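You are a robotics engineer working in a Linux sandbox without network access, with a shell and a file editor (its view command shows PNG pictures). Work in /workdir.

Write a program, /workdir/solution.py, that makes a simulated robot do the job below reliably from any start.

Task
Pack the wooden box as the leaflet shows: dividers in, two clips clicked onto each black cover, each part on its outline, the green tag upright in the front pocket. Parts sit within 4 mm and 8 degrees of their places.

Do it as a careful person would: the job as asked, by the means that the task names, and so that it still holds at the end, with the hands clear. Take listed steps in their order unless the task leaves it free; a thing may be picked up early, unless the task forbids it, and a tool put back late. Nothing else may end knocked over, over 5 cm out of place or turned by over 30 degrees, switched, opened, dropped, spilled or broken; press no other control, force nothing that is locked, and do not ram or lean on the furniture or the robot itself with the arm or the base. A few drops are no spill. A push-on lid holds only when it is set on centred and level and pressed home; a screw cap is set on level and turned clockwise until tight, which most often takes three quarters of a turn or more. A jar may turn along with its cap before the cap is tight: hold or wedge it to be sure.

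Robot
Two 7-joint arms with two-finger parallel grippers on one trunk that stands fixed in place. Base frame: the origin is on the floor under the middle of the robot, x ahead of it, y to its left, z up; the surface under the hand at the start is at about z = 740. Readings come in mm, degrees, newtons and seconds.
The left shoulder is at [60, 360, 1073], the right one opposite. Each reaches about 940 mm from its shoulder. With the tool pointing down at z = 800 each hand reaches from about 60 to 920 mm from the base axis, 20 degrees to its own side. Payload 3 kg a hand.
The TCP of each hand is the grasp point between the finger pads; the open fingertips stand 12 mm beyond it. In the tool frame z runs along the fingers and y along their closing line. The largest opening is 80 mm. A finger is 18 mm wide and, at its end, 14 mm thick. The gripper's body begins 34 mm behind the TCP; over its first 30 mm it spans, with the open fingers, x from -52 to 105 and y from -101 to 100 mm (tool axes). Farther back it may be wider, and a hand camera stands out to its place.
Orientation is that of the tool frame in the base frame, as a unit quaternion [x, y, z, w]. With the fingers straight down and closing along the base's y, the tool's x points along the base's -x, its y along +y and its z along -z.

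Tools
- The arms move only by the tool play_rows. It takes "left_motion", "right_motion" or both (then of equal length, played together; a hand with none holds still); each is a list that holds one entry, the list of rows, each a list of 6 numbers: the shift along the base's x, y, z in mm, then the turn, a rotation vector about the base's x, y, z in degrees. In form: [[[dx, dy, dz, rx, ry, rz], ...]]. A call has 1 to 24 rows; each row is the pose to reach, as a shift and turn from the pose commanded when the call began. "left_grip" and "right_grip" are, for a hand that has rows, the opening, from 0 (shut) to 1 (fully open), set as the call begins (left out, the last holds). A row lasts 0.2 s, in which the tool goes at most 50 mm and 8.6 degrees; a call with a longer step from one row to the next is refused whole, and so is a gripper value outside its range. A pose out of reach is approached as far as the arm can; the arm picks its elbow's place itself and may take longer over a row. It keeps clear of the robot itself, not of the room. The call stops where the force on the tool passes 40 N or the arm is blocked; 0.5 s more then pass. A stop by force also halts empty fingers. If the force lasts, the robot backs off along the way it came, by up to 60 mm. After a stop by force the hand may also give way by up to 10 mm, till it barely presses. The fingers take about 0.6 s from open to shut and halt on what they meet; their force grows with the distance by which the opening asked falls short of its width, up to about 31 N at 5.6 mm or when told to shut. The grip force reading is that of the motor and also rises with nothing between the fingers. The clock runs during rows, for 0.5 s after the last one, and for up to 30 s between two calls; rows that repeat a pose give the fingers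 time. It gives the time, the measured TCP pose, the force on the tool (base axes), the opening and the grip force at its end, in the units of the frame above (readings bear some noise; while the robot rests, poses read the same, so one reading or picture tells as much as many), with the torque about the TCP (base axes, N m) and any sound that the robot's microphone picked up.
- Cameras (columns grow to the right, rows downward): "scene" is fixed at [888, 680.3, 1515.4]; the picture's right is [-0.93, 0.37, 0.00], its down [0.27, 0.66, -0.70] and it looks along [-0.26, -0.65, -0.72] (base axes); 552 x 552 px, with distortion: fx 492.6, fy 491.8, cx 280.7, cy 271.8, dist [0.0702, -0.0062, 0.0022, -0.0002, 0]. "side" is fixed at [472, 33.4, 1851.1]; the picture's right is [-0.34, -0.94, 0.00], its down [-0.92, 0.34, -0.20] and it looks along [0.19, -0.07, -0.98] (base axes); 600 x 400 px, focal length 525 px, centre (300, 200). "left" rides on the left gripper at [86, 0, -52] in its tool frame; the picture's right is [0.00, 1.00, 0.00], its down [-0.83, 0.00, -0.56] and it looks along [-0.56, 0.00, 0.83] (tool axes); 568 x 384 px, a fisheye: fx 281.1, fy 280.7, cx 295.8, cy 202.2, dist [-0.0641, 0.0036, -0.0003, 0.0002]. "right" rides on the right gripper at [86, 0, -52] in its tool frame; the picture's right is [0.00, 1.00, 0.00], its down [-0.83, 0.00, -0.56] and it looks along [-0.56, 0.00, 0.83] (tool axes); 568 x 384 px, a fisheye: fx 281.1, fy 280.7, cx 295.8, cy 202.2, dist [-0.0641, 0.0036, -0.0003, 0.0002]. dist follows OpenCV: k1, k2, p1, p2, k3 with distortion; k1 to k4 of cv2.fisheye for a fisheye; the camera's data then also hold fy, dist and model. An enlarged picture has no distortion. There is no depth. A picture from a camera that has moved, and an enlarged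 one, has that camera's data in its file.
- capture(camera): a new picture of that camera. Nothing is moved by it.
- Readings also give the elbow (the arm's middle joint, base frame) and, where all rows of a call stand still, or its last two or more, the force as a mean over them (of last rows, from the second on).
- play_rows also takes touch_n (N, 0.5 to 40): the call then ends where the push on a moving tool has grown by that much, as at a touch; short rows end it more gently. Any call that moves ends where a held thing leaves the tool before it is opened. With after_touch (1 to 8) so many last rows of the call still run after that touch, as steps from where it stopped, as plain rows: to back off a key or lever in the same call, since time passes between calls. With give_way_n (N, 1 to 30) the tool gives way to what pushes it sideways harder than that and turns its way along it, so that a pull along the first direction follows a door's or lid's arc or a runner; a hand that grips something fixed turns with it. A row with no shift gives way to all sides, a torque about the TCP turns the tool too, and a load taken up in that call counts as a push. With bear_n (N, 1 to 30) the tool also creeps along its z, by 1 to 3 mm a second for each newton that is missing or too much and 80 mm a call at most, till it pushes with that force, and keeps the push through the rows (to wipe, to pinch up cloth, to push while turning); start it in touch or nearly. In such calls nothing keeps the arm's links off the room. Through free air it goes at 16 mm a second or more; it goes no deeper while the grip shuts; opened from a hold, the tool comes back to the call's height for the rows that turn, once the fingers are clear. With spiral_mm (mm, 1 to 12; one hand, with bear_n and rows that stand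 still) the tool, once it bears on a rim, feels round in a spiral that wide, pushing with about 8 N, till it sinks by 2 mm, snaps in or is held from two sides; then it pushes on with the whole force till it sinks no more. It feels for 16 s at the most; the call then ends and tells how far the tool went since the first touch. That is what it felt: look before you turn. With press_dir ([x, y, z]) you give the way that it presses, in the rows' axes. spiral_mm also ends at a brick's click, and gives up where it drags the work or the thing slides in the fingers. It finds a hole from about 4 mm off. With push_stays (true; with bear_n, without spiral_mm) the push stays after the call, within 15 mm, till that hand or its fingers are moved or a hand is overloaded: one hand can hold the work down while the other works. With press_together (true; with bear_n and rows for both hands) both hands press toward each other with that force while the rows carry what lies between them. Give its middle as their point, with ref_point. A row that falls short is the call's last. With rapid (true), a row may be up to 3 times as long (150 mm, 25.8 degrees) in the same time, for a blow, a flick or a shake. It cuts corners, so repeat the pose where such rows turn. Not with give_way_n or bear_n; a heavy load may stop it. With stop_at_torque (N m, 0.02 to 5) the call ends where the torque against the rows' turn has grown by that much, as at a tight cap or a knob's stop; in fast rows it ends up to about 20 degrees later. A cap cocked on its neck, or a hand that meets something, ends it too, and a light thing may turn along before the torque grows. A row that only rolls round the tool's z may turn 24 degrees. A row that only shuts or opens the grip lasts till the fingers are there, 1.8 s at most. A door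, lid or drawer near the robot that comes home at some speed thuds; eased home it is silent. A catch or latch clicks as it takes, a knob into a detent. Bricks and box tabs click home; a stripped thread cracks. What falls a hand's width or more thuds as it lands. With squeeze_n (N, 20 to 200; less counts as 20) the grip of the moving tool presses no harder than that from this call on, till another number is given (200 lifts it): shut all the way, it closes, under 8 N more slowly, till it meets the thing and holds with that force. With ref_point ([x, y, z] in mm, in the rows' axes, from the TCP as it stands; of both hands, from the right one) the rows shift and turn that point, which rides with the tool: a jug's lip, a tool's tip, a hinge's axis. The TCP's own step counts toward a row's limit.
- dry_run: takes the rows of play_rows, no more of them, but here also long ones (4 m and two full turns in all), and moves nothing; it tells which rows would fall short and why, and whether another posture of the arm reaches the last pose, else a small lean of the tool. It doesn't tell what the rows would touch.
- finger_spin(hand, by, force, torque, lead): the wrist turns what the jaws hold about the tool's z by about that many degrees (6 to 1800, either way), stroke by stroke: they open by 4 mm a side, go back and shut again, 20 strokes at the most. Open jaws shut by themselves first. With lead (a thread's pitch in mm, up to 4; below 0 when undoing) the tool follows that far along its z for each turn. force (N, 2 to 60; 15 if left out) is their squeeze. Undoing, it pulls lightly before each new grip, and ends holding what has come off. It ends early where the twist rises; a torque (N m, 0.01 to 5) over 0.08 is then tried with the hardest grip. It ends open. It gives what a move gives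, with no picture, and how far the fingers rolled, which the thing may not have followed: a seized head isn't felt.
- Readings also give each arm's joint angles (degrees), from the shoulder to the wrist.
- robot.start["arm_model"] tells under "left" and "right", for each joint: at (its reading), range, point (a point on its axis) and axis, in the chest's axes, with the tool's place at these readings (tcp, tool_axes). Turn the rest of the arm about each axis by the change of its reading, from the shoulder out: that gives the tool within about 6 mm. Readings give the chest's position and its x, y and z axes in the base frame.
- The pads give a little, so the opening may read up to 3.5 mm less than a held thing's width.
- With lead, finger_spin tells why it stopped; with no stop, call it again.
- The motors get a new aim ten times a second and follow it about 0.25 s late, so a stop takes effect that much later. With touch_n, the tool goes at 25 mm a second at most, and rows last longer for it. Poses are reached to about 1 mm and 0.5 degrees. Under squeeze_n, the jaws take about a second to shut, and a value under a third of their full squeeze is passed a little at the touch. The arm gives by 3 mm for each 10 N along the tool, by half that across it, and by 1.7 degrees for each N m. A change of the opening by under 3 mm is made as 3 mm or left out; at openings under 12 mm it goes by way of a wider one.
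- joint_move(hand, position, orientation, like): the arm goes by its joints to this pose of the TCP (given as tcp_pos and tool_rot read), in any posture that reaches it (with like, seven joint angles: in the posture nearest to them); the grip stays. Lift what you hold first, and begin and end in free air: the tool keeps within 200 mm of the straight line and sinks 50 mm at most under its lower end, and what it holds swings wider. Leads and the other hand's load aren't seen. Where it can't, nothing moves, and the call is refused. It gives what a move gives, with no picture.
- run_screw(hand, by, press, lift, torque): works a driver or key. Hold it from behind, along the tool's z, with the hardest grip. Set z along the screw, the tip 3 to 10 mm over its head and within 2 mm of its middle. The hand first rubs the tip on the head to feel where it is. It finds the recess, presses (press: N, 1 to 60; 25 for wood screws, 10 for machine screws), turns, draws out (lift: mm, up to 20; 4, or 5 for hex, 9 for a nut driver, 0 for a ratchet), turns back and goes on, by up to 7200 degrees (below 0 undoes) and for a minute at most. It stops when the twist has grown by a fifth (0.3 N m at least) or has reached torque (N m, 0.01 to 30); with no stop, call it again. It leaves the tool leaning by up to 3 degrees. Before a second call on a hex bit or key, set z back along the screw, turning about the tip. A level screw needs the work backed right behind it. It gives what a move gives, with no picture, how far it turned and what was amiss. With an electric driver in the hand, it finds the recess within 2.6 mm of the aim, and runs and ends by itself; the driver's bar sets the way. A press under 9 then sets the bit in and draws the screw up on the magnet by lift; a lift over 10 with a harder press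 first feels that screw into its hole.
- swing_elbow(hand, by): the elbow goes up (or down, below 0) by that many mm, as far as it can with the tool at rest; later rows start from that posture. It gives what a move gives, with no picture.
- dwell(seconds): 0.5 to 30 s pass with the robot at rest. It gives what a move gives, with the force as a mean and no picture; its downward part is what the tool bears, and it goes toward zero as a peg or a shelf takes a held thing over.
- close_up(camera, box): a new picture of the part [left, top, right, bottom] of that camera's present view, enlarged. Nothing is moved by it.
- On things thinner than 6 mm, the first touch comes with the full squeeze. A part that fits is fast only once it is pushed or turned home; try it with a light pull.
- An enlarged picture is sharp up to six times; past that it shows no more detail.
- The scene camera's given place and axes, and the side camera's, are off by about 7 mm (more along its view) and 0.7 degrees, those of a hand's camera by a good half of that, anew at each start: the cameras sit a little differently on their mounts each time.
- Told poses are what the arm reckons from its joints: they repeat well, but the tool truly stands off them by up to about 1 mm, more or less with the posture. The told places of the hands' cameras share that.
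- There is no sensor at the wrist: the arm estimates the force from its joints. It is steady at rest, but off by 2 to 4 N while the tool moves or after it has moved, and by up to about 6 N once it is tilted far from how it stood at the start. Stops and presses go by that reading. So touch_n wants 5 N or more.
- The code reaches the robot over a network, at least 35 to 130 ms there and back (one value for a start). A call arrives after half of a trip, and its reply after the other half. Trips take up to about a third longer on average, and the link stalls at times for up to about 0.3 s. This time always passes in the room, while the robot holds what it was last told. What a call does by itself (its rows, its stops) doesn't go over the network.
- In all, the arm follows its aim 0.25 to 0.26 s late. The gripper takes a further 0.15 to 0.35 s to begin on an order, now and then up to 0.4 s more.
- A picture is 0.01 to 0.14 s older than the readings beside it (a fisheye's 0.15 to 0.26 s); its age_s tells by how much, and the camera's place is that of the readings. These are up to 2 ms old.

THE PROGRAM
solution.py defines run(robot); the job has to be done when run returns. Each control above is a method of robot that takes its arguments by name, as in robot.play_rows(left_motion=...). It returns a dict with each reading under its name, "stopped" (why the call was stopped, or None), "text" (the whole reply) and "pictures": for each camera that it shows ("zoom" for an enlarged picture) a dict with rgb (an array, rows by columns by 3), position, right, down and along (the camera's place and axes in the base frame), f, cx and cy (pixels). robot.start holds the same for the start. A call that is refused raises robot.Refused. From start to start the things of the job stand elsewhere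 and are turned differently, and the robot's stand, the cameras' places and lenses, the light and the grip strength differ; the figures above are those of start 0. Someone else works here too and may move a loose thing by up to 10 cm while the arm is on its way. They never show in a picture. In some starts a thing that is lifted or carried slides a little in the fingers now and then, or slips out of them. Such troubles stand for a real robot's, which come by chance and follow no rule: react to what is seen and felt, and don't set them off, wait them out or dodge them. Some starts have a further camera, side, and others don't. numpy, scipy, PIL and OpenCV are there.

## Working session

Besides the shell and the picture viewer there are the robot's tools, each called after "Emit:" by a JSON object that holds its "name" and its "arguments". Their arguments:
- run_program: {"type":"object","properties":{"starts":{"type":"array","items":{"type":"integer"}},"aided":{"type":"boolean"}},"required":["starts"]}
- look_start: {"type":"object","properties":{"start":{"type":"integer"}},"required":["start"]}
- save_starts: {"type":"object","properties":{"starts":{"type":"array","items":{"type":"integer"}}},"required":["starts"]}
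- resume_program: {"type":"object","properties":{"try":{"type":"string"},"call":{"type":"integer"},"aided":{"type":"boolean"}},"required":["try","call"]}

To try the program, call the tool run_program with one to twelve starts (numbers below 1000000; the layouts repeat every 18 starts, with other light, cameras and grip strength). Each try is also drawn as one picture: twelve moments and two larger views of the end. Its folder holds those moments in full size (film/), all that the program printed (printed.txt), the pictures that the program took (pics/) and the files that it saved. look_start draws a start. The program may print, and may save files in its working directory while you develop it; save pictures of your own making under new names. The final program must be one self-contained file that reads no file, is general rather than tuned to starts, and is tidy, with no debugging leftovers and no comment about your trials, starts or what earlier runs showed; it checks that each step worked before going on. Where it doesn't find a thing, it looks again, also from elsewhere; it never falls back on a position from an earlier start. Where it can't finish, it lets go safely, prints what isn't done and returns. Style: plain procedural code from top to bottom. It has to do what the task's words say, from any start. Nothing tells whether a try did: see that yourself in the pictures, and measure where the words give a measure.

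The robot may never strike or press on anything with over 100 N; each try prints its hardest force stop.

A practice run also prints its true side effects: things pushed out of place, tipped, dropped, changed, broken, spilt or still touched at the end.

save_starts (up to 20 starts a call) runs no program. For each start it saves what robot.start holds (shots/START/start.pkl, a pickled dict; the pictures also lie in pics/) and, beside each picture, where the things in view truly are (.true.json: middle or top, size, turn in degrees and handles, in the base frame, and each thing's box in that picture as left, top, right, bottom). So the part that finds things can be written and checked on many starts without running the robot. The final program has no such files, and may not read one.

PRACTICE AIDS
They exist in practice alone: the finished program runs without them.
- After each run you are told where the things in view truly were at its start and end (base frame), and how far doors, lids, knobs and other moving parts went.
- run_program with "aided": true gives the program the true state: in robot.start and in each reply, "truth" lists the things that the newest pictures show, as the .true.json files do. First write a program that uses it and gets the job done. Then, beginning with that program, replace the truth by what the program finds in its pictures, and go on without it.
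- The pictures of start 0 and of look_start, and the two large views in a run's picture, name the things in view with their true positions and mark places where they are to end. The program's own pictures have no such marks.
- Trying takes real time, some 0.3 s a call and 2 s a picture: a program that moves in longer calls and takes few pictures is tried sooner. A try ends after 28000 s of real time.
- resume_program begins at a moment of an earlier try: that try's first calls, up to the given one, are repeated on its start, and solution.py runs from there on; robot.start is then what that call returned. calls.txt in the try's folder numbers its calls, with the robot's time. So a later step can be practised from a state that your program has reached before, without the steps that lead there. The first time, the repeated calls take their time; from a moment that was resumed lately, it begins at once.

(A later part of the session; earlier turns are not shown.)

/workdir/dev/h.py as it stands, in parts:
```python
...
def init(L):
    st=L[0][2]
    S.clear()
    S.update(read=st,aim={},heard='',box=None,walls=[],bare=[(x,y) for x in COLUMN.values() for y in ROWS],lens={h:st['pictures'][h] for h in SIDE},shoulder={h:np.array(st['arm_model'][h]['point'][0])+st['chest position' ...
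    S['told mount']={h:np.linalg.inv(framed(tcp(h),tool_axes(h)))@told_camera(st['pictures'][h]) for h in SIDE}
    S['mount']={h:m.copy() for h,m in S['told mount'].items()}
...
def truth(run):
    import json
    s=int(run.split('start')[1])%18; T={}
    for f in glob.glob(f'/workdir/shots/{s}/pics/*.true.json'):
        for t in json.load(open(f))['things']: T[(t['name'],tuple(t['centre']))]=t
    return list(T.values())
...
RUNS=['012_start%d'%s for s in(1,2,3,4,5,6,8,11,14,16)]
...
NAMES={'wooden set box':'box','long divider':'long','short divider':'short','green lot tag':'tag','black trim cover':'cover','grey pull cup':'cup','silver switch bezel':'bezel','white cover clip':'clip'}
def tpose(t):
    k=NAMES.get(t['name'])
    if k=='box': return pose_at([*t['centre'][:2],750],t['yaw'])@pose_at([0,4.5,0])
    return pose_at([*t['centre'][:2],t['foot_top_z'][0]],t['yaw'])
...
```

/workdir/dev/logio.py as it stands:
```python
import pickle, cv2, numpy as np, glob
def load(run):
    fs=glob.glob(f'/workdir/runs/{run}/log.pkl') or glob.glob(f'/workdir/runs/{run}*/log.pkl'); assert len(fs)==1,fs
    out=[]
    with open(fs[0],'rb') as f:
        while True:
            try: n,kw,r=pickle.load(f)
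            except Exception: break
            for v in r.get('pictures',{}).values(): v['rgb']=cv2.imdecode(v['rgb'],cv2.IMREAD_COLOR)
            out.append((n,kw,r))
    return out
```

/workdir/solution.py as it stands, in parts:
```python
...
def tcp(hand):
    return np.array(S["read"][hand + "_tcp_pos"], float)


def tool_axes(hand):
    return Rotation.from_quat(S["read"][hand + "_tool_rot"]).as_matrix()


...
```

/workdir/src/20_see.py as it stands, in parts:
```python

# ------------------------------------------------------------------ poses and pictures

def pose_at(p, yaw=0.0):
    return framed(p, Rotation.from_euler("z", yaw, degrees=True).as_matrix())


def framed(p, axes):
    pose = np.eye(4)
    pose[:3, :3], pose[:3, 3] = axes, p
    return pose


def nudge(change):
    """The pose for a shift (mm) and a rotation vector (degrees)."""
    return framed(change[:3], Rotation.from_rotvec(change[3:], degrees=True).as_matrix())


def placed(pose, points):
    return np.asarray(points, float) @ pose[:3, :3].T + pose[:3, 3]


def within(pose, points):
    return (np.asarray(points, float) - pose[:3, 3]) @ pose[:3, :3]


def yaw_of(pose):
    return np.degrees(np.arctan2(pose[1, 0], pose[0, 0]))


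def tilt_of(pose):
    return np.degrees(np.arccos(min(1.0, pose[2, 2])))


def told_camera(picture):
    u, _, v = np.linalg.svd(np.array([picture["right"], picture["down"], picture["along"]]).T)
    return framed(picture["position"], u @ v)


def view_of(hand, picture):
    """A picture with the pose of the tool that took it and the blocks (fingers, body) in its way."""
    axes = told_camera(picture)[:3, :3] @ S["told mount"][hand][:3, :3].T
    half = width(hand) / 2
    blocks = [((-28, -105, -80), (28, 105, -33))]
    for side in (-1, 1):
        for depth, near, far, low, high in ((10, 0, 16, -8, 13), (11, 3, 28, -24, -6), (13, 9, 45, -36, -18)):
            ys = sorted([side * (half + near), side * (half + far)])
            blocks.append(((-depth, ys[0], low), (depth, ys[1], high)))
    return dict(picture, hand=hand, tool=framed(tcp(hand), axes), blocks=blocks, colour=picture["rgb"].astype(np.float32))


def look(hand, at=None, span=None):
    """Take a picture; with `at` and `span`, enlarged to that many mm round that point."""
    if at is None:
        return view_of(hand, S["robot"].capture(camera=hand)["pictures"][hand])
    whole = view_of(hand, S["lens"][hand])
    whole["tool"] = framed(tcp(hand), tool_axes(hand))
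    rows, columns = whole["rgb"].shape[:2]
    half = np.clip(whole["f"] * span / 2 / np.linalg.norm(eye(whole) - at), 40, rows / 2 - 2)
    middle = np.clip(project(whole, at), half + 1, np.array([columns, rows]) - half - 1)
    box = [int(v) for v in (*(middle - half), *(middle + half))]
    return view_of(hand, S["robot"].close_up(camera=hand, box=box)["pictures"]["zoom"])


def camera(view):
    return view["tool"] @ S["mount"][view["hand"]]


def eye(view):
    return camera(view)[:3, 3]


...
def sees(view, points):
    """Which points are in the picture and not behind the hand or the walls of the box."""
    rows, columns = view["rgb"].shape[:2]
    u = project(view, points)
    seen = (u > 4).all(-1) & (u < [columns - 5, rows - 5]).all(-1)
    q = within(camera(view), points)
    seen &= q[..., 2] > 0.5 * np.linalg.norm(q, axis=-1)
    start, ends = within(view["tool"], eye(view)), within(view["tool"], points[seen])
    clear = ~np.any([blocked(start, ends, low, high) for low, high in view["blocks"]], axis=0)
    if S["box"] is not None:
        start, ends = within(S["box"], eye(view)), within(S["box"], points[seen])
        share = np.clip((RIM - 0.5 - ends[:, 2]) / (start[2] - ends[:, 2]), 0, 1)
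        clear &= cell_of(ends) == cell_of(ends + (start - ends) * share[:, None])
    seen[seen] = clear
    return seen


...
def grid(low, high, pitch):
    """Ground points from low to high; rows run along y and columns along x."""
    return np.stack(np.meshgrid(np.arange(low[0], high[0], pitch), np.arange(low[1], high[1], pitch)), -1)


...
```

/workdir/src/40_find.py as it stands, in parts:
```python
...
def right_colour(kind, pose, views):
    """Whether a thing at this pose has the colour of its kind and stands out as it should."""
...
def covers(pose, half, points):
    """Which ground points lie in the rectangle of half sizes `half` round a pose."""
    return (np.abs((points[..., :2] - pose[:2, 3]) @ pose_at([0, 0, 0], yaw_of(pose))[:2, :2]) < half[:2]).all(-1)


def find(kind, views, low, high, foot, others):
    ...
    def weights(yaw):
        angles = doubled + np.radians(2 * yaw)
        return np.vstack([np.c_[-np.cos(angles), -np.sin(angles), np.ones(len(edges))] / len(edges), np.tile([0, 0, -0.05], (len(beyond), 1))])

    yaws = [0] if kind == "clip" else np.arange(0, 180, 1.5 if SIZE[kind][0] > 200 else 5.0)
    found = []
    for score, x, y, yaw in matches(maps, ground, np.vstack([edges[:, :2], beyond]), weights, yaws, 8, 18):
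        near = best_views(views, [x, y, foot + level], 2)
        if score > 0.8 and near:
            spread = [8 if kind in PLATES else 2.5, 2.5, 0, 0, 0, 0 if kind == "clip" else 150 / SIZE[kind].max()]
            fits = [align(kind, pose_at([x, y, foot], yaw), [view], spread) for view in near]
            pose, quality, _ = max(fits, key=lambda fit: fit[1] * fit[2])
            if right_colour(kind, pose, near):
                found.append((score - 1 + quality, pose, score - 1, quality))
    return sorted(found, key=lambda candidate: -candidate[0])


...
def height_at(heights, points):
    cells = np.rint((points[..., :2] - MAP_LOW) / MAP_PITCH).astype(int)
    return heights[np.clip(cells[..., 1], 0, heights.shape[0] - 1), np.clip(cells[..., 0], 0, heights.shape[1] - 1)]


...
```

View /workdir/dev/m.png

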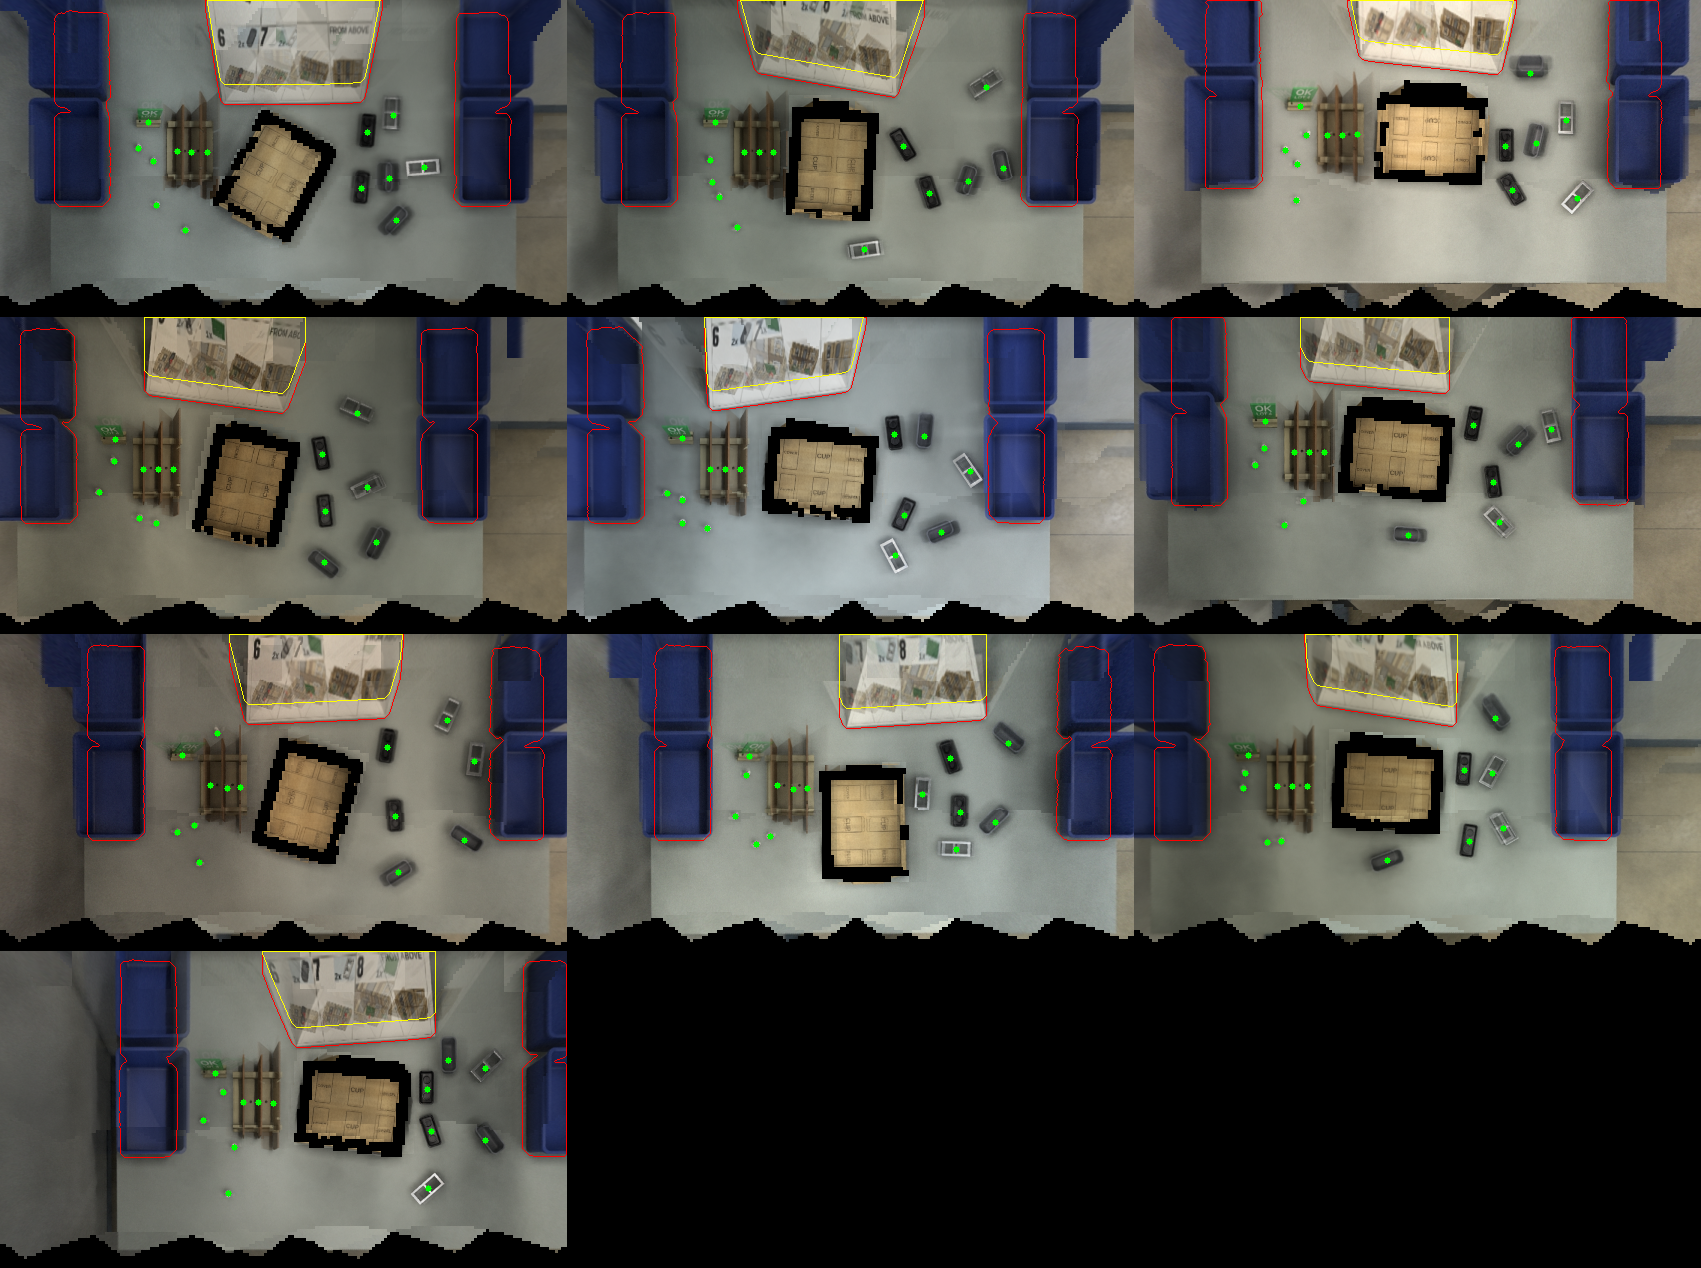

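```bash
cd /workdir
cat > src/00_head.py <<'E'
"""Packs the trim set into the wooden box in the order of the leaflet. Lengths in mm, angles in degrees."""
import cv2
import numpy as np
from scipy import ndimage
from scipy.optimize import least_squares
from scipy.spatial.transform import Rotation

SIDE = {"left": 1, "right": -1}
OTHER = {"left": "right", "right": "left"}
ARM_LENGTH = 719.0
DOWN = np.diag([-1.0, 1.0, -1.0])
TABLE = 740.0
TOTE = 76.0
LEAFLET_SLOPE = 1.25
MAP_LOW, MAP_HIGH, MAP_PITCH = (200.0, -850.0), (1150.0, 850.0), 3.0

# The box in its own frame: the origin is the middle of its floor and the pocket is toward -y.
FLOOR = 10.0
RIM = 48.0
BOX_INNER = (141.0, 108.0)
BOX_SEAM = (146.0, 113.0)
BOX_OUTER = (152.0, 119.0)
COLUMN = {"cover": -96.0, "cup": 0.0, "bezel": 96.0}
ROWS = (-55.0, 55.0)
CROSS_SLOTS = (-48.0, 48.0)
POCKET = (85.0, -122.5, 10.0)

# The things in their own frames: the origin is the middle of the foot.
SIZE = {kind: np.array(size, float) for kind, size in dict(
    long=(290, 4, 46), short=(224, 4, 46), tag=(60, 4, 64),
    cover=(42, 96, 15), bezel=(44, 96, 17), cup=(43, 95, 30), clip=(20, 20, 24)).items()}
COUNT = dict(long=1, short=2, tag=1, cover=2, bezel=2, cup=2, clip=4)
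PLATES = ("long", "short", "tag")
RACK_FOOT = 6.0
RACK_BARS = (-73.0, 73.0)
SOCKETS = (-24.0, 24.0)
SOCKET_DEPTH = 8.9

ANY, DARK, LIGHT, LINE = 0, 1, -1, 2

S = {}


class Stuck(Exception):
    """The job can't go on."""

E
python - <<'E'
s=open('/workdir/src/20_see.py').read()
a=s.index("def pose_at"); b=s.index("def told_camera")
open('/workdir/src/05_pose.py','w').write("\n# ------------------------------------------------------------------ poses\n\n"+'''def framed(p, axes):
    pose = np.eye(4)
    pose[:3, :3], pose[:3, 3] = axes, p
    return pose


def pose_at(p, yaw=0.0):
    return framed(p, Rotation.from_euler("z", yaw, degrees=True).as_matrix())


def tool_at(p, yaw, pitch=0.0, roll=0.0):
    """The tool pointing down, its camera behind it as seen along `yaw`, leaning ahead by `pitch`."""
    return framed(p, Rotation.from_euler("ZYX", [yaw, -pitch, roll], degrees=True).as_matrix() @ DOWN)


def nudge(change):
    """The pose for a shift and a rotation vector."""
    return framed(change[:3], Rotation.from_rotvec(change[3:], degrees=True).as_matrix())


def change_of(start, end):
    """The shift and rotation vector, in the base's axes, from one pose to another."""
    return np.r_[end[:3, 3] - start[:3, 3], Rotation.from_matrix(end[:3, :3] @ start[:3, :3].T).as_rotvec(degrees=True)]


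def shifted(pose, by):
    return framed(pose[:3, 3] + by, pose[:3, :3])


def raised(pose, by):
    return shifted(pose, [0, 0, by])


def placed(pose, points):
    return np.asarray(points, float) @ pose[:3, :3].T + pose[:3, 3]


def within(pose, points):
    return (np.asarray(points, float) - pose[:3, 3]) @ pose[:3, :3]


def yaw_of(pose):
    return np.degrees(np.arctan2(pose[1, 0], pose[0, 0]))


def tilt_of(pose):
    return np.degrees(np.arccos(min(1.0, pose[2, 2])))


def wrap(angle, period=360.0):
    return (angle + period / 2) % period - period / 2


def corners_of(kind):
    x, y, z = SIZE[kind] / [2, 2, 1]
    return np.array([(a, b, c) for a in (-x, x) for b in (-y, y) for c in (0, z)])

''')
s="\n# ------------------------------------------------------------------ pictures\n\n"+s[b:]
s=s.replace('''    whole["tool"] = framed(tcp(hand), tool_axes(hand))\n''','''    whole["tool"] = tool_pose(hand)\n''').replace("tool=framed(tcp(hand), axes)","tool=framed(tool_pose(hand)[:3, 3], axes)")
s=s.replace("RIM - 0.5 - ends","RIM - 3 - ends")
s=s.replace('''def camera(view):''','''def past(view, kind, held):
    """The same view, with a thing at the pose `held` in the hand also in its way."""
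    corners = placed(held, corners_of(kind))
    return dict(view, blocks=view["blocks"] + [(corners.min(0) - 2, corners.max(0) + 2)])


def camera(view):''')
open('/workdir/src/20_see.py','w').write(s+"\n")
p='/workdir/src/40_find.py'
s=open(p).read()
s=s.replace('''            if right_colour(kind, pose, near):
                found.append((score - 1 + quality, pose, score - 1, quality))
    return sorted(found, key=lambda candidate: -candidate[0])
''','''            if score + quality > 2 and right_colour(kind, pose, near):
                found.append((2 * score + quality, pose))
    return [pose for _, pose in sorted(found, key=lambda candidate: -candidate[0])]
''').replace("if score > 0.8 and near","if score > 1.3 and near")
open(p,'w').write(s+"\n")
open('/workdir/src/30_fit.py','a').write("\n")
E
cat > src/10_arm.py <<'E'

# ------------------------------------------------------------------ moving the arms

def tool_pose(hand):
    return framed(S["read"][hand + "_tcp_pos"], Rotation.from_quat(S["read"][hand + "_tool_rot"]).as_matrix())


def width(hand):
    return S["read"][hand + "_width"]


def push(hand):
    return S["read"][hand + "_contact_force"][2]


def bearing(hand, p):
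    """The direction of p as seen from the hand's shoulder."""
    d = np.asarray(p)[:2] - S["shoulder"][hand][:2]
    return np.degrees(np.arctan2(d[1], d[0]))


def easy_yaw(hand, p):
    """The yaw that puts the last joint in the middle of its range."""
    return bearing(hand, p) - SIDE[hand] * 50


def angles(hand, pose):
    """Yaw, pitch and roll of a tool pose; the yaw is the whole turn that the wrist would take."""
    yaw, pitch, roll = Rotation.from_matrix(pose[:3, :3] @ DOWN).as_euler("ZYX", degrees=True)
    middle = easy_yaw(hand, pose[:3, 3])
    return np.array([middle + wrap(yaw - middle), -pitch, roll])


def reach_left(hand, pose):
    """How far the arm could still stretch at this tool pose."""
    d = S["shoulder"][hand] - placed(pose, [0, 0, -207])
    height = d @ pose[:3, 2]
    return ARM_LENGTH - np.hypot(np.linalg.norm(d - height * pose[:3, 2]) - 88, height)


def in_reach(hand, pose):
    """The pose, drawn back toward the shoulder if the arm is too short for it."""
    back = -pose_at([0, 0, 0], bearing(hand, pose[:3, 3]))[:3, 0]
    for _ in range(200):
        if reach_left(hand, pose) < 3:
            pose = shifted(pose, 2 * back)
    return pose


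def between(hand, start, end, step):
    """Tool poses along the straight way from one pose to another, easing in and out."""
    a, b = np.r_[start[:3, 3], angles(hand, start)], np.r_[end[:3, 3], angles(hand, end)]
    count = int(max(1, np.ceil(np.linalg.norm((b - a)[:3]) / step), np.ceil(np.linalg.norm((b - a)[3:]) / 7)))
    shares = np.arange(1, count + 1) / count
    if count >= 4:
        shares = np.r_[(0.4 + np.arange(count) * (count - 0.8) / (count - 1)) / count, 1.0]
    return [tool_at(q[:3], *q[3:]) for q in a + np.outer(shares, b - a)]


def play(hand, poses, **options):
    """Play tool poses as rows; False if the arm was stopped or fell short."""
    for first in range(0, len(poses), 24):
        part = poses[first:first + 24]
        rows = np.round([change_of(S["aim"][hand], pose) for pose in part], 3).tolist()
        S["read"] = S["robot"].play_rows(**{hand + "_motion": [rows]}, **options)
        S["heard"] += S["read"].get("heard", "")
        if S["read"]["stopped"] or "out of reach" in S["read"]["text"]:
            note("stop", hand, S["read"]["stopped"], tool_pose(hand)[:3, 3], "for", part[-1][:3, 3], S["read"][hand + "_joint angles"])
            S["aim"][hand] = tool_pose(hand)
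            return False
        S["aim"][hand] = part[-1]
    return True


def move(hand, pose, step=35.0, rest=0, **options):
    """Go straight to a pose, `step` mm a row at the most, then hold still for `rest` rows."""
    return play(hand, between(hand, S["aim"][hand], pose, step) + [pose] * rest, **options)


def set_grip(hand, opening):
    play(hand, [S["aim"][hand]], **{hand + "_grip": opening / 80})


def trimmed(hand, pose):
    """The pose to command so that the tool, which lags its aim a little, comes to `pose`."""
    lag = change_of(tool_pose(hand), S["aim"][hand])
    return framed(pose[:3, 3] + lag[:3], nudge(lag)[:3, :3] @ pose[:3, :3])


def settle(hand, pose):
    """Bring the measured tool pose onto a nearby pose."""
    for _ in range(3):
        miss = change_of(tool_pose(hand), pose)
        if np.abs(miss[:3]).max() > 0.2 or np.abs(miss[3:]).max() > 0.2:
            move(hand, trimmed(hand, pose), step=8, rest=1)


def lower(hand, pose, step=2.0):
    """Go down to a pose slowly and stop at a touch; gives how far above it the tool ended."""
    goal = trimmed(hand, pose)
    if not move(hand, goal, step=step, touch_n=8):
        move(hand, goal, step=1.0, touch_n=8)
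    return tool_pose(hand)[2, 3] - pose[2, 3]

E
cat > src/50_plan.py <<'E'

# ------------------------------------------------------------------ choosing how to hold a thing

def grip(tips, yaw, before, after, span, lean, cost=0, hold=0):
    """A way to hold a thing: fingertips and tool yaw in its frame, the openings used, the lean allowed."""
    return dict(tips=np.array(tips, float), yaw=yaw, before=before, after=after, span=span, lean=lean, cost=cost, hold=hold)


GRIPS = {
    "long": [grip((0, 0, 32), 0, 30, 20, 4, 16)],
    "short": [grip((-30, 0, 32), 0, 30, 20, 4, 16)],
    "tag": [grip((0, 0, 49), yaw, 76, 72, 60, 24) for yaw in (-90, 90)]
           + [grip((0, 0, 46), yaw, 26, 20, 4, 24, cost=25) for yaw in (0, 180)],
    "cover": [grip((0, 0, 7), 90, 0, 0, 11.5, 8, hold=20), grip((0, 0, 4), 90, 58, 54, 42, 38, cost=20)],
    "cup": [grip((0, 0, 19.5), 90, 60, 46.5, 42, 38)]
           + [grip((0, 45, 18), yaw, 18, 14, 3.5, 38, cost=40) for yaw in (0, 180)],
    "bezel": [grip((0, 0, 7), 0, 22, 16, 5, 16), grip((0, 0, 4), 90, 60, 56, 43, 38, cost=20)],
    "clip": [grip((0, 0, 8.5), 0, 28, 22, 12, 16)],
}


def tool_on(way, pitch, roll=0):
    """The tool's pose in the frame of the thing that it holds."""
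    axes = tool_at([0, 0, 0], way["yaw"], pitch, roll)[:3, :3]
    return framed(way["tips"] + [0, 0, 5 + 6 * abs(np.sin(np.radians(pitch)))] - 7 * axes[:, 2], axes)


def twins(kind, pose):
    """The poses in which a thing looks and fits the same."""
    return [pose @ pose_at([0, 0, 0], yaw) for yaw in np.arange(0, 360, dict(clip=15, tag=360).get(kind, 180))]


def lattice(low, high, gap=4.0):
    axes = [np.linspace(a, b, int(np.ceil(abs(b - a) / gap)) + 1) for a, b in zip(low, high)]
    return np.stack(np.meshgrid(*axes), -1).reshape(-1, 3)


BODY = np.vstack([lattice((-24, -101, -35.5), (24, 101, -35.5), 6), lattice((-32, -101, -50), (32, 101, -50), 12),
                  lattice((-52, -28, -46), (-30, 28, -46), 7), lattice((64, -22, -40), (105, 22, -40), 7),
                  lattice((-55, -55, -110), (110, 55, -110), 22), lattice((-65, -65, -190), (65, 65, -190), 26)])


def finger_points(opening):
    profile = [(0, 12), (4, 12), (8, 12), (11, 12), (14.5, 12), (14.5, 3), (14.5, -6), (17.5, -10.5), (20.5, -15), (23.5, -19.5),
               (26.5, -24), (32, -29), (38, -33)]
    return np.array([(x, side * (opening / 2 + y), z) for y, z in profile for x in (-9, -4.5, 0, 4.5, 9) for side in (-1, 1)])


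def block_of(thing):
    """An upright block round a thing: its pose, half sizes and top."""
    flat = pose_at(placed(thing["pose"], [0, 0, SIZE[thing["kind"]][2] / 2]) * [1, 1, 0], yaw_of(thing["pose"]))
    corners = within(flat, placed(thing["pose"], corners_of(thing["kind"])))
    return flat, np.abs(corners[:, :2]).max(0), corners[:, 2].max()


def obstacles(but=None):
    """Upright blocks for the box, the holders and every thing except one."""
    box, floor = S["box"], S["box"][2, 3]
    (inner_x, inner_y), (outer_x, outer_y) = BOX_INNER, BOX_OUTER
    parts = [((0, 0), (outer_x, outer_y), 0), (POCKET[:2], (34, 6), 33)]
    for side in (-1, 1):
        parts += [((side * (inner_x + outer_x) / 2, 0), ((outer_x - inner_x) / 2, outer_y), RIM),
                  ((0, side * (inner_y + outer_y) / 2), (outer_x, (outer_y - inner_y) / 2), RIM),
                  ((side * (outer_x + 6), 0), (7, 65), RIM - 8)]
    blocks = [(box @ pose_at([*middle, 0]), np.array(half), floor + top) for middle, half, top in parts]
    return blocks + S["holders"] + [block_of(thing) for thing in S["things"] if thing is not but]


def gap_to(points, blocks):
    """The least distance from points to the blocks."""
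    gap = np.inf
    for pose, half, top in blocks:
        near = points[points[:, 2] < top + 30]
        if len(near):
            local = np.abs((near[:, :2] - pose[:2, 3]) @ pose[:2, :2]) - half
            gap = min(gap, np.maximum(local.max(1), near[:, 2] - top).min())
    return gap


def room_gap(points):
    return (points[:, 2] - TABLE - height_at(S["room"], points)).min()


def strain(hand, tool, opening, blocks, own):
    """How awkward a tool pose is; infinite if it is out of reach or the hand would touch something."""
    reach, twist = reach_left(hand, tool), abs(angles(hand, tool)[0] - easy_yaw(hand, tool[:3, 3]))
    inward = 410 - np.linalg.norm((placed(tool, [0, 0, -207]) - S["shoulder"][hand])[:2])
    if reach < 3 or twist > 140 or inward > 90:
        return np.inf
    body, fingers = placed(tool, BODY), placed(tool, finger_points(opening))
    gap = min(gap_to(body, blocks + [own]), gap_to(fingers, blocks), room_gap(body) - 3, room_gap(fingers) + 0.5, 25)
    return np.inf if gap < 1 else 40 / gap + 80 / reach + max(0, twist - 90) / 5 + max(0, inward) / 4


def easiest(hand, kind, pose, way, pitch, opening, blocks, rolls=(0,)):
    """The least awkward tool pose that holds a thing standing at `pose` in this way: cost, thing's pose, roll."""
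    own, best = block_of(dict(kind=kind, pose=pose)), (np.inf, None, 0)
    for roll in rolls:
        for twin in twins(kind, pose):
            if 1.5 * abs(roll) < best[0]:
                cost = 1.5 * abs(roll) + strain(hand, twin @ tool_on(way, pitch, roll), opening, blocks, own)
                best = min(best, (cost, twin, roll), key=lambda option: option[0])
    return best


def holds_at(kind, pose, blocks, picking):
    """For each hand, grip and pitch that works at a pose, the easiest tool pose there."""
    found = {}
    for hand in SIDE:
        for k, way in enumerate(GRIPS[kind]):
            rolls = (0, -5, 5, -9, 9, -13, 13) if picking and kind in COLUMN else (0,)
            for pitch in (p for p in (0, -8, 8, -16, 16, -24, 24, -31, 31, -38, 38) if abs(p) <= way["lean"]):
                option = easiest(hand, kind, pose, way, pitch, way["before" if picking else "after"], blocks, rolls)
                if np.isfinite(option[0]):
                    found[hand, k, pitch] = option
    return found


def base_cost(kind, key):
    return GRIPS[kind][key[1]]["cost"] + abs(key[2]) * (3 if kind == "clip" else 1)


def resting_places(thing, blocks):
    """Poses at which a thing can be set down for a new grip, the nearest to it and the box first."""
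    kind = thing["kind"]
    if kind in PLATES:
        spots = [slot @ pose_at([x, 0, 0], yaw) for slot in S["rack"] for x in (RACK_BARS if kind == "tag" else [0]) for yaw in (0, 180)
                 if not any(covers(slot, np.array([150, 10]), other["pose"][:3, 3]) for other in S["things"] if other is not thing)]
    else:
        spots = []
        for x, y in grid((400, -480), (720, 500), 40).reshape(-1, 2):
            around = lattice((x - 70, y - 70, TABLE + 5), (x + 70, y + 70, TABLE + 5), 10)
            if room_gap(around) > 0 and gap_to(around, blocks) > 0:
                spots += [pose_at([x, y, TABLE], yaw) for yaw in ([0] if kind == "clip" else range(0, 180, 30))]
    return sorted(spots, key=lambda spot: np.linalg.norm((spot - thing["pose"])[:2, 3]) + np.linalg.norm((spot - S["box"])[:2, 3]))


def first_resting_place(thing, keys, onward, blocks):
    """The nearest resting place that one of the holds `keys` gets to and one of `onward` takes it from."""
    kind = thing["kind"]

    def works(key, spot, opening):
        way = GRIPS[kind][key[1]]
        cost, twin, _ = easiest(key[0], kind, spot, way, key[2], way[opening], blocks)
        return twin if cost < 18 else None

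    for spot in resting_places(thing, blocks):
        if any(works(key, spot, "before") is not None for key in onward[:3]):
            for key in keys[:3]:
                twin = works(key, spot, "after")
                if twin is not None:
                    return key, twin
    return None


def plan(things, goal):
    """Choose a thing and how to carry it: straight to the goal, or else to a place where it can be taken anew."""
    kind, best = things[0]["kind"], None
    for thing in things:
        blocks = obstacles(but=thing)
        picks, puts = holds_at(kind, thing["pose"], blocks, True), holds_at(kind, goal, blocks, False)
        options = [(base_cost(kind, key) + picks[key][0] + puts[key][0], key, puts[key][1], True) for key in picks if key in puts]
        if picks and puts and min((option[0] for option in options), default=np.inf) > 70:
            keys, onward = (sorted(holds, key=lambda key: base_cost(kind, key) + holds[key][0]) for holds in (picks, puts))
            relay = first_resting_place(thing, keys, onward, blocks)
            if relay:
                cost = base_cost(kind, relay[0]) + picks[relay[0]][0] + base_cost(kind, onward[0]) + puts[onward[0]][0]
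                options.append((cost + 40, *relay, False))
        for cost, key, end, direct in options:
            if best is None or cost < best["cost"]:
                best = dict(cost=cost, thing=thing, hand=key[0], way=GRIPS[kind][key[1]], pitch=key[2], start=picks[key][1],
                            roll=picks[key][2], end=end, direct=direct)
    return best

E
cat > dev/t2.py <<'E'
from h import *
import pickle
def note(*a): pass
L=load(RUNS[0]); init(L)
for s in range(18):
    T=truth('x_start%d'%s); t0=time.time()
    S['things']=[dict(kind=NAMES[t['name']],pose=tpose(t)) for t in T if t['name'] in NAMES and 'box' not in t['name']]
    S['box']=B=[tpose(t) for t in T if 'box' in t['name']][0]
    lg=[t for t in S['things'] if t['kind']=='long'][0]['pose']; dx,dy=lg[0,3]-695,lg[1,3]-230
    g=grid(MAP_LOW,MAP_HIGH,MAP_PITCH); room=np.zeros(g.shape[:2])
    for y in(-600,600): room[(abs(g[...,1]-y-dy)<84)&(g[...,0]>531+dx)]=76
    room=np.maximum(room,np.where(abs(g[...,1]+23-dy)<245,(g[...,0]-885-dx)*1.25,0)); S['room']=room
    S['rack']=[t['pose'] for t in S['things'] if t['kind'] in('long','short')]
    S['holders']=[(t['pose'],np.array((36,16) if t['kind']=='tag' else (86,24)),764) for t in S['things'] if t['kind'] in PLATES]
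    steps=[('long',pose_at([0,0,0]))]+[('short',pose_at([x,0,0],90)) for x in CROSS_SLOTS]+[('cover',pose_at([-96,y,0])) for y in ROWS]+[('clip',pose_at([-96,y+k,8.9])) for y in ROWS for k in SOCKETS]+[(k,pose_at([COLUMN[k],y,0])) for k in('cup','bezel') for y in ROWS]+[('tag',pose_at(POCKET))]
    out=[]
    for kind,seat in steps:
        for it in range(3):
            p=plan([t for t in S['things'] if t['kind']==kind and not t.get('done')],B@seat)
            if p is None: out.append(kind+':NONE'); break
            p['thing']['pose']=p['end']
            k=[i for i,w in enumerate(GRIPS[kind]) if w is p['way']][0]
            out.append('%s%s%s%s%s%s'%(kind[:2],p['hand'][0].upper(),'g%d'%k if k else '','p%d'%p['pitch'] if p['pitch'] else '','r%d'%p['roll'] if p['roll'] else '','' if p['direct'] else '>(%d,%d)'%tuple(p['end'][:2,3]))+('[%d]'%p['cost'] if p['cost']>50 else ''))
            if p['direct']: p['thing']['done']=True; break
    print(s,' '.join(out),'%.0fs'%(time.time()-t0))
E
sed -i 's/framed(tcp(h),tool_axes(h))/tool_pose(h)/' dev/h.py; cd dev && python t2.py
```

```text
0 loL shL shL coR coRr5>(480,-120)[69] coL clL clL clL clLp8[50] cuR cuRp-8r-13[57] beR beRg1p-16>(640,-320)[94] beR taLg1 8s
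1 loL shL shL coR coR clL clL clL clip:NONE cuR cuR beR beRp-8r-9 taL 7s
2 loL shL shL coL coRr5 clL clL clL clL cuR cuRr-13[51] beR beRp8r-9[59] taLg1 5s
3 loL shL shL coR coRr9 clL>(560,280)[64] clRp8[55] clL>(560,200)[62] clR clLp8[52] clL cuR cuRg2p31>(680,-280)[140] cuR beR>(560,-280)[62] beLp8 beRp-8 taL>(818,270)[85] taLp24 10s
4 loL shL shL coR coRr5 clL clL clL clL cuL cuL beR beRp16>(680,-120)[72] beL taLg2 6s
5 loL shL shL coL coRr9>(640,-160)[70] coL clL clL clL clL cuR cuRp8 beR beRp16r-9>(680,-160)[93] beRr5 taLg1 6s
6 loL shL shL coLp-8r13[56] coRr9>(520,-120)[73] coL clL clL clL clL cuL cuRp-16[52] beR beR taLg1 5s
7 loL shL shL coRr5 coRr9>(520,40)[70] coL clL clL clL clL cuR cuRr-13 beR beR taLg1 6s
8 loL shL shL coR coR clL clL clL clLp8[53] cuRp-8 cuR beRp8r13[73] beRg1p24>(680,-320)[107] beRr5 taL>(622,130)[53] taRg1 6s
9 loL shL shL coR coRr5 clL clL clL clLp8[55] cuR cuR beR beR taLg1 6s
10 loL shL shL coR coR>(520,-200)[55] coL clL clL clL clLp8[53] cuR cuRp16 beR beRp-8r-5 taLg1 5s
11 loL shL shL coR coR clL clL clL clL cuR cuR beR beR taLg1 6s
12 loL shL shL coR coRr-5 clL clL clL clL cuR cuR beRp8 beRr-9 taLg1 6s
13 loL shL shL coRr5 coRr5 clL clL clL clL cuR cuR beR beR taLg1 6s
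14 loL shL shL coLr5 coRr9>(480,-120)[68] coL clL clL clL clLp8[61] cuL cuRp16r-5[59] beR beR taLg1 5s
15 loL shL shL coR coR clL clL clL clLp-16[76] cuR cuRp8 beR beR taL>(622,130)[54] taRg1 6s
16 loR shR shR coRr5 coRr9 clR clR clLp8[54] clL>(600,240)[71] clRp8[53] cuR cuR beR beR taLg1p8 6s
17 loR shR shR coR coRr9 clR clR clL clL cuR cuR beRp8r-5 beRr-13 taL>(768,30)[52] taRg1p8 6s
```

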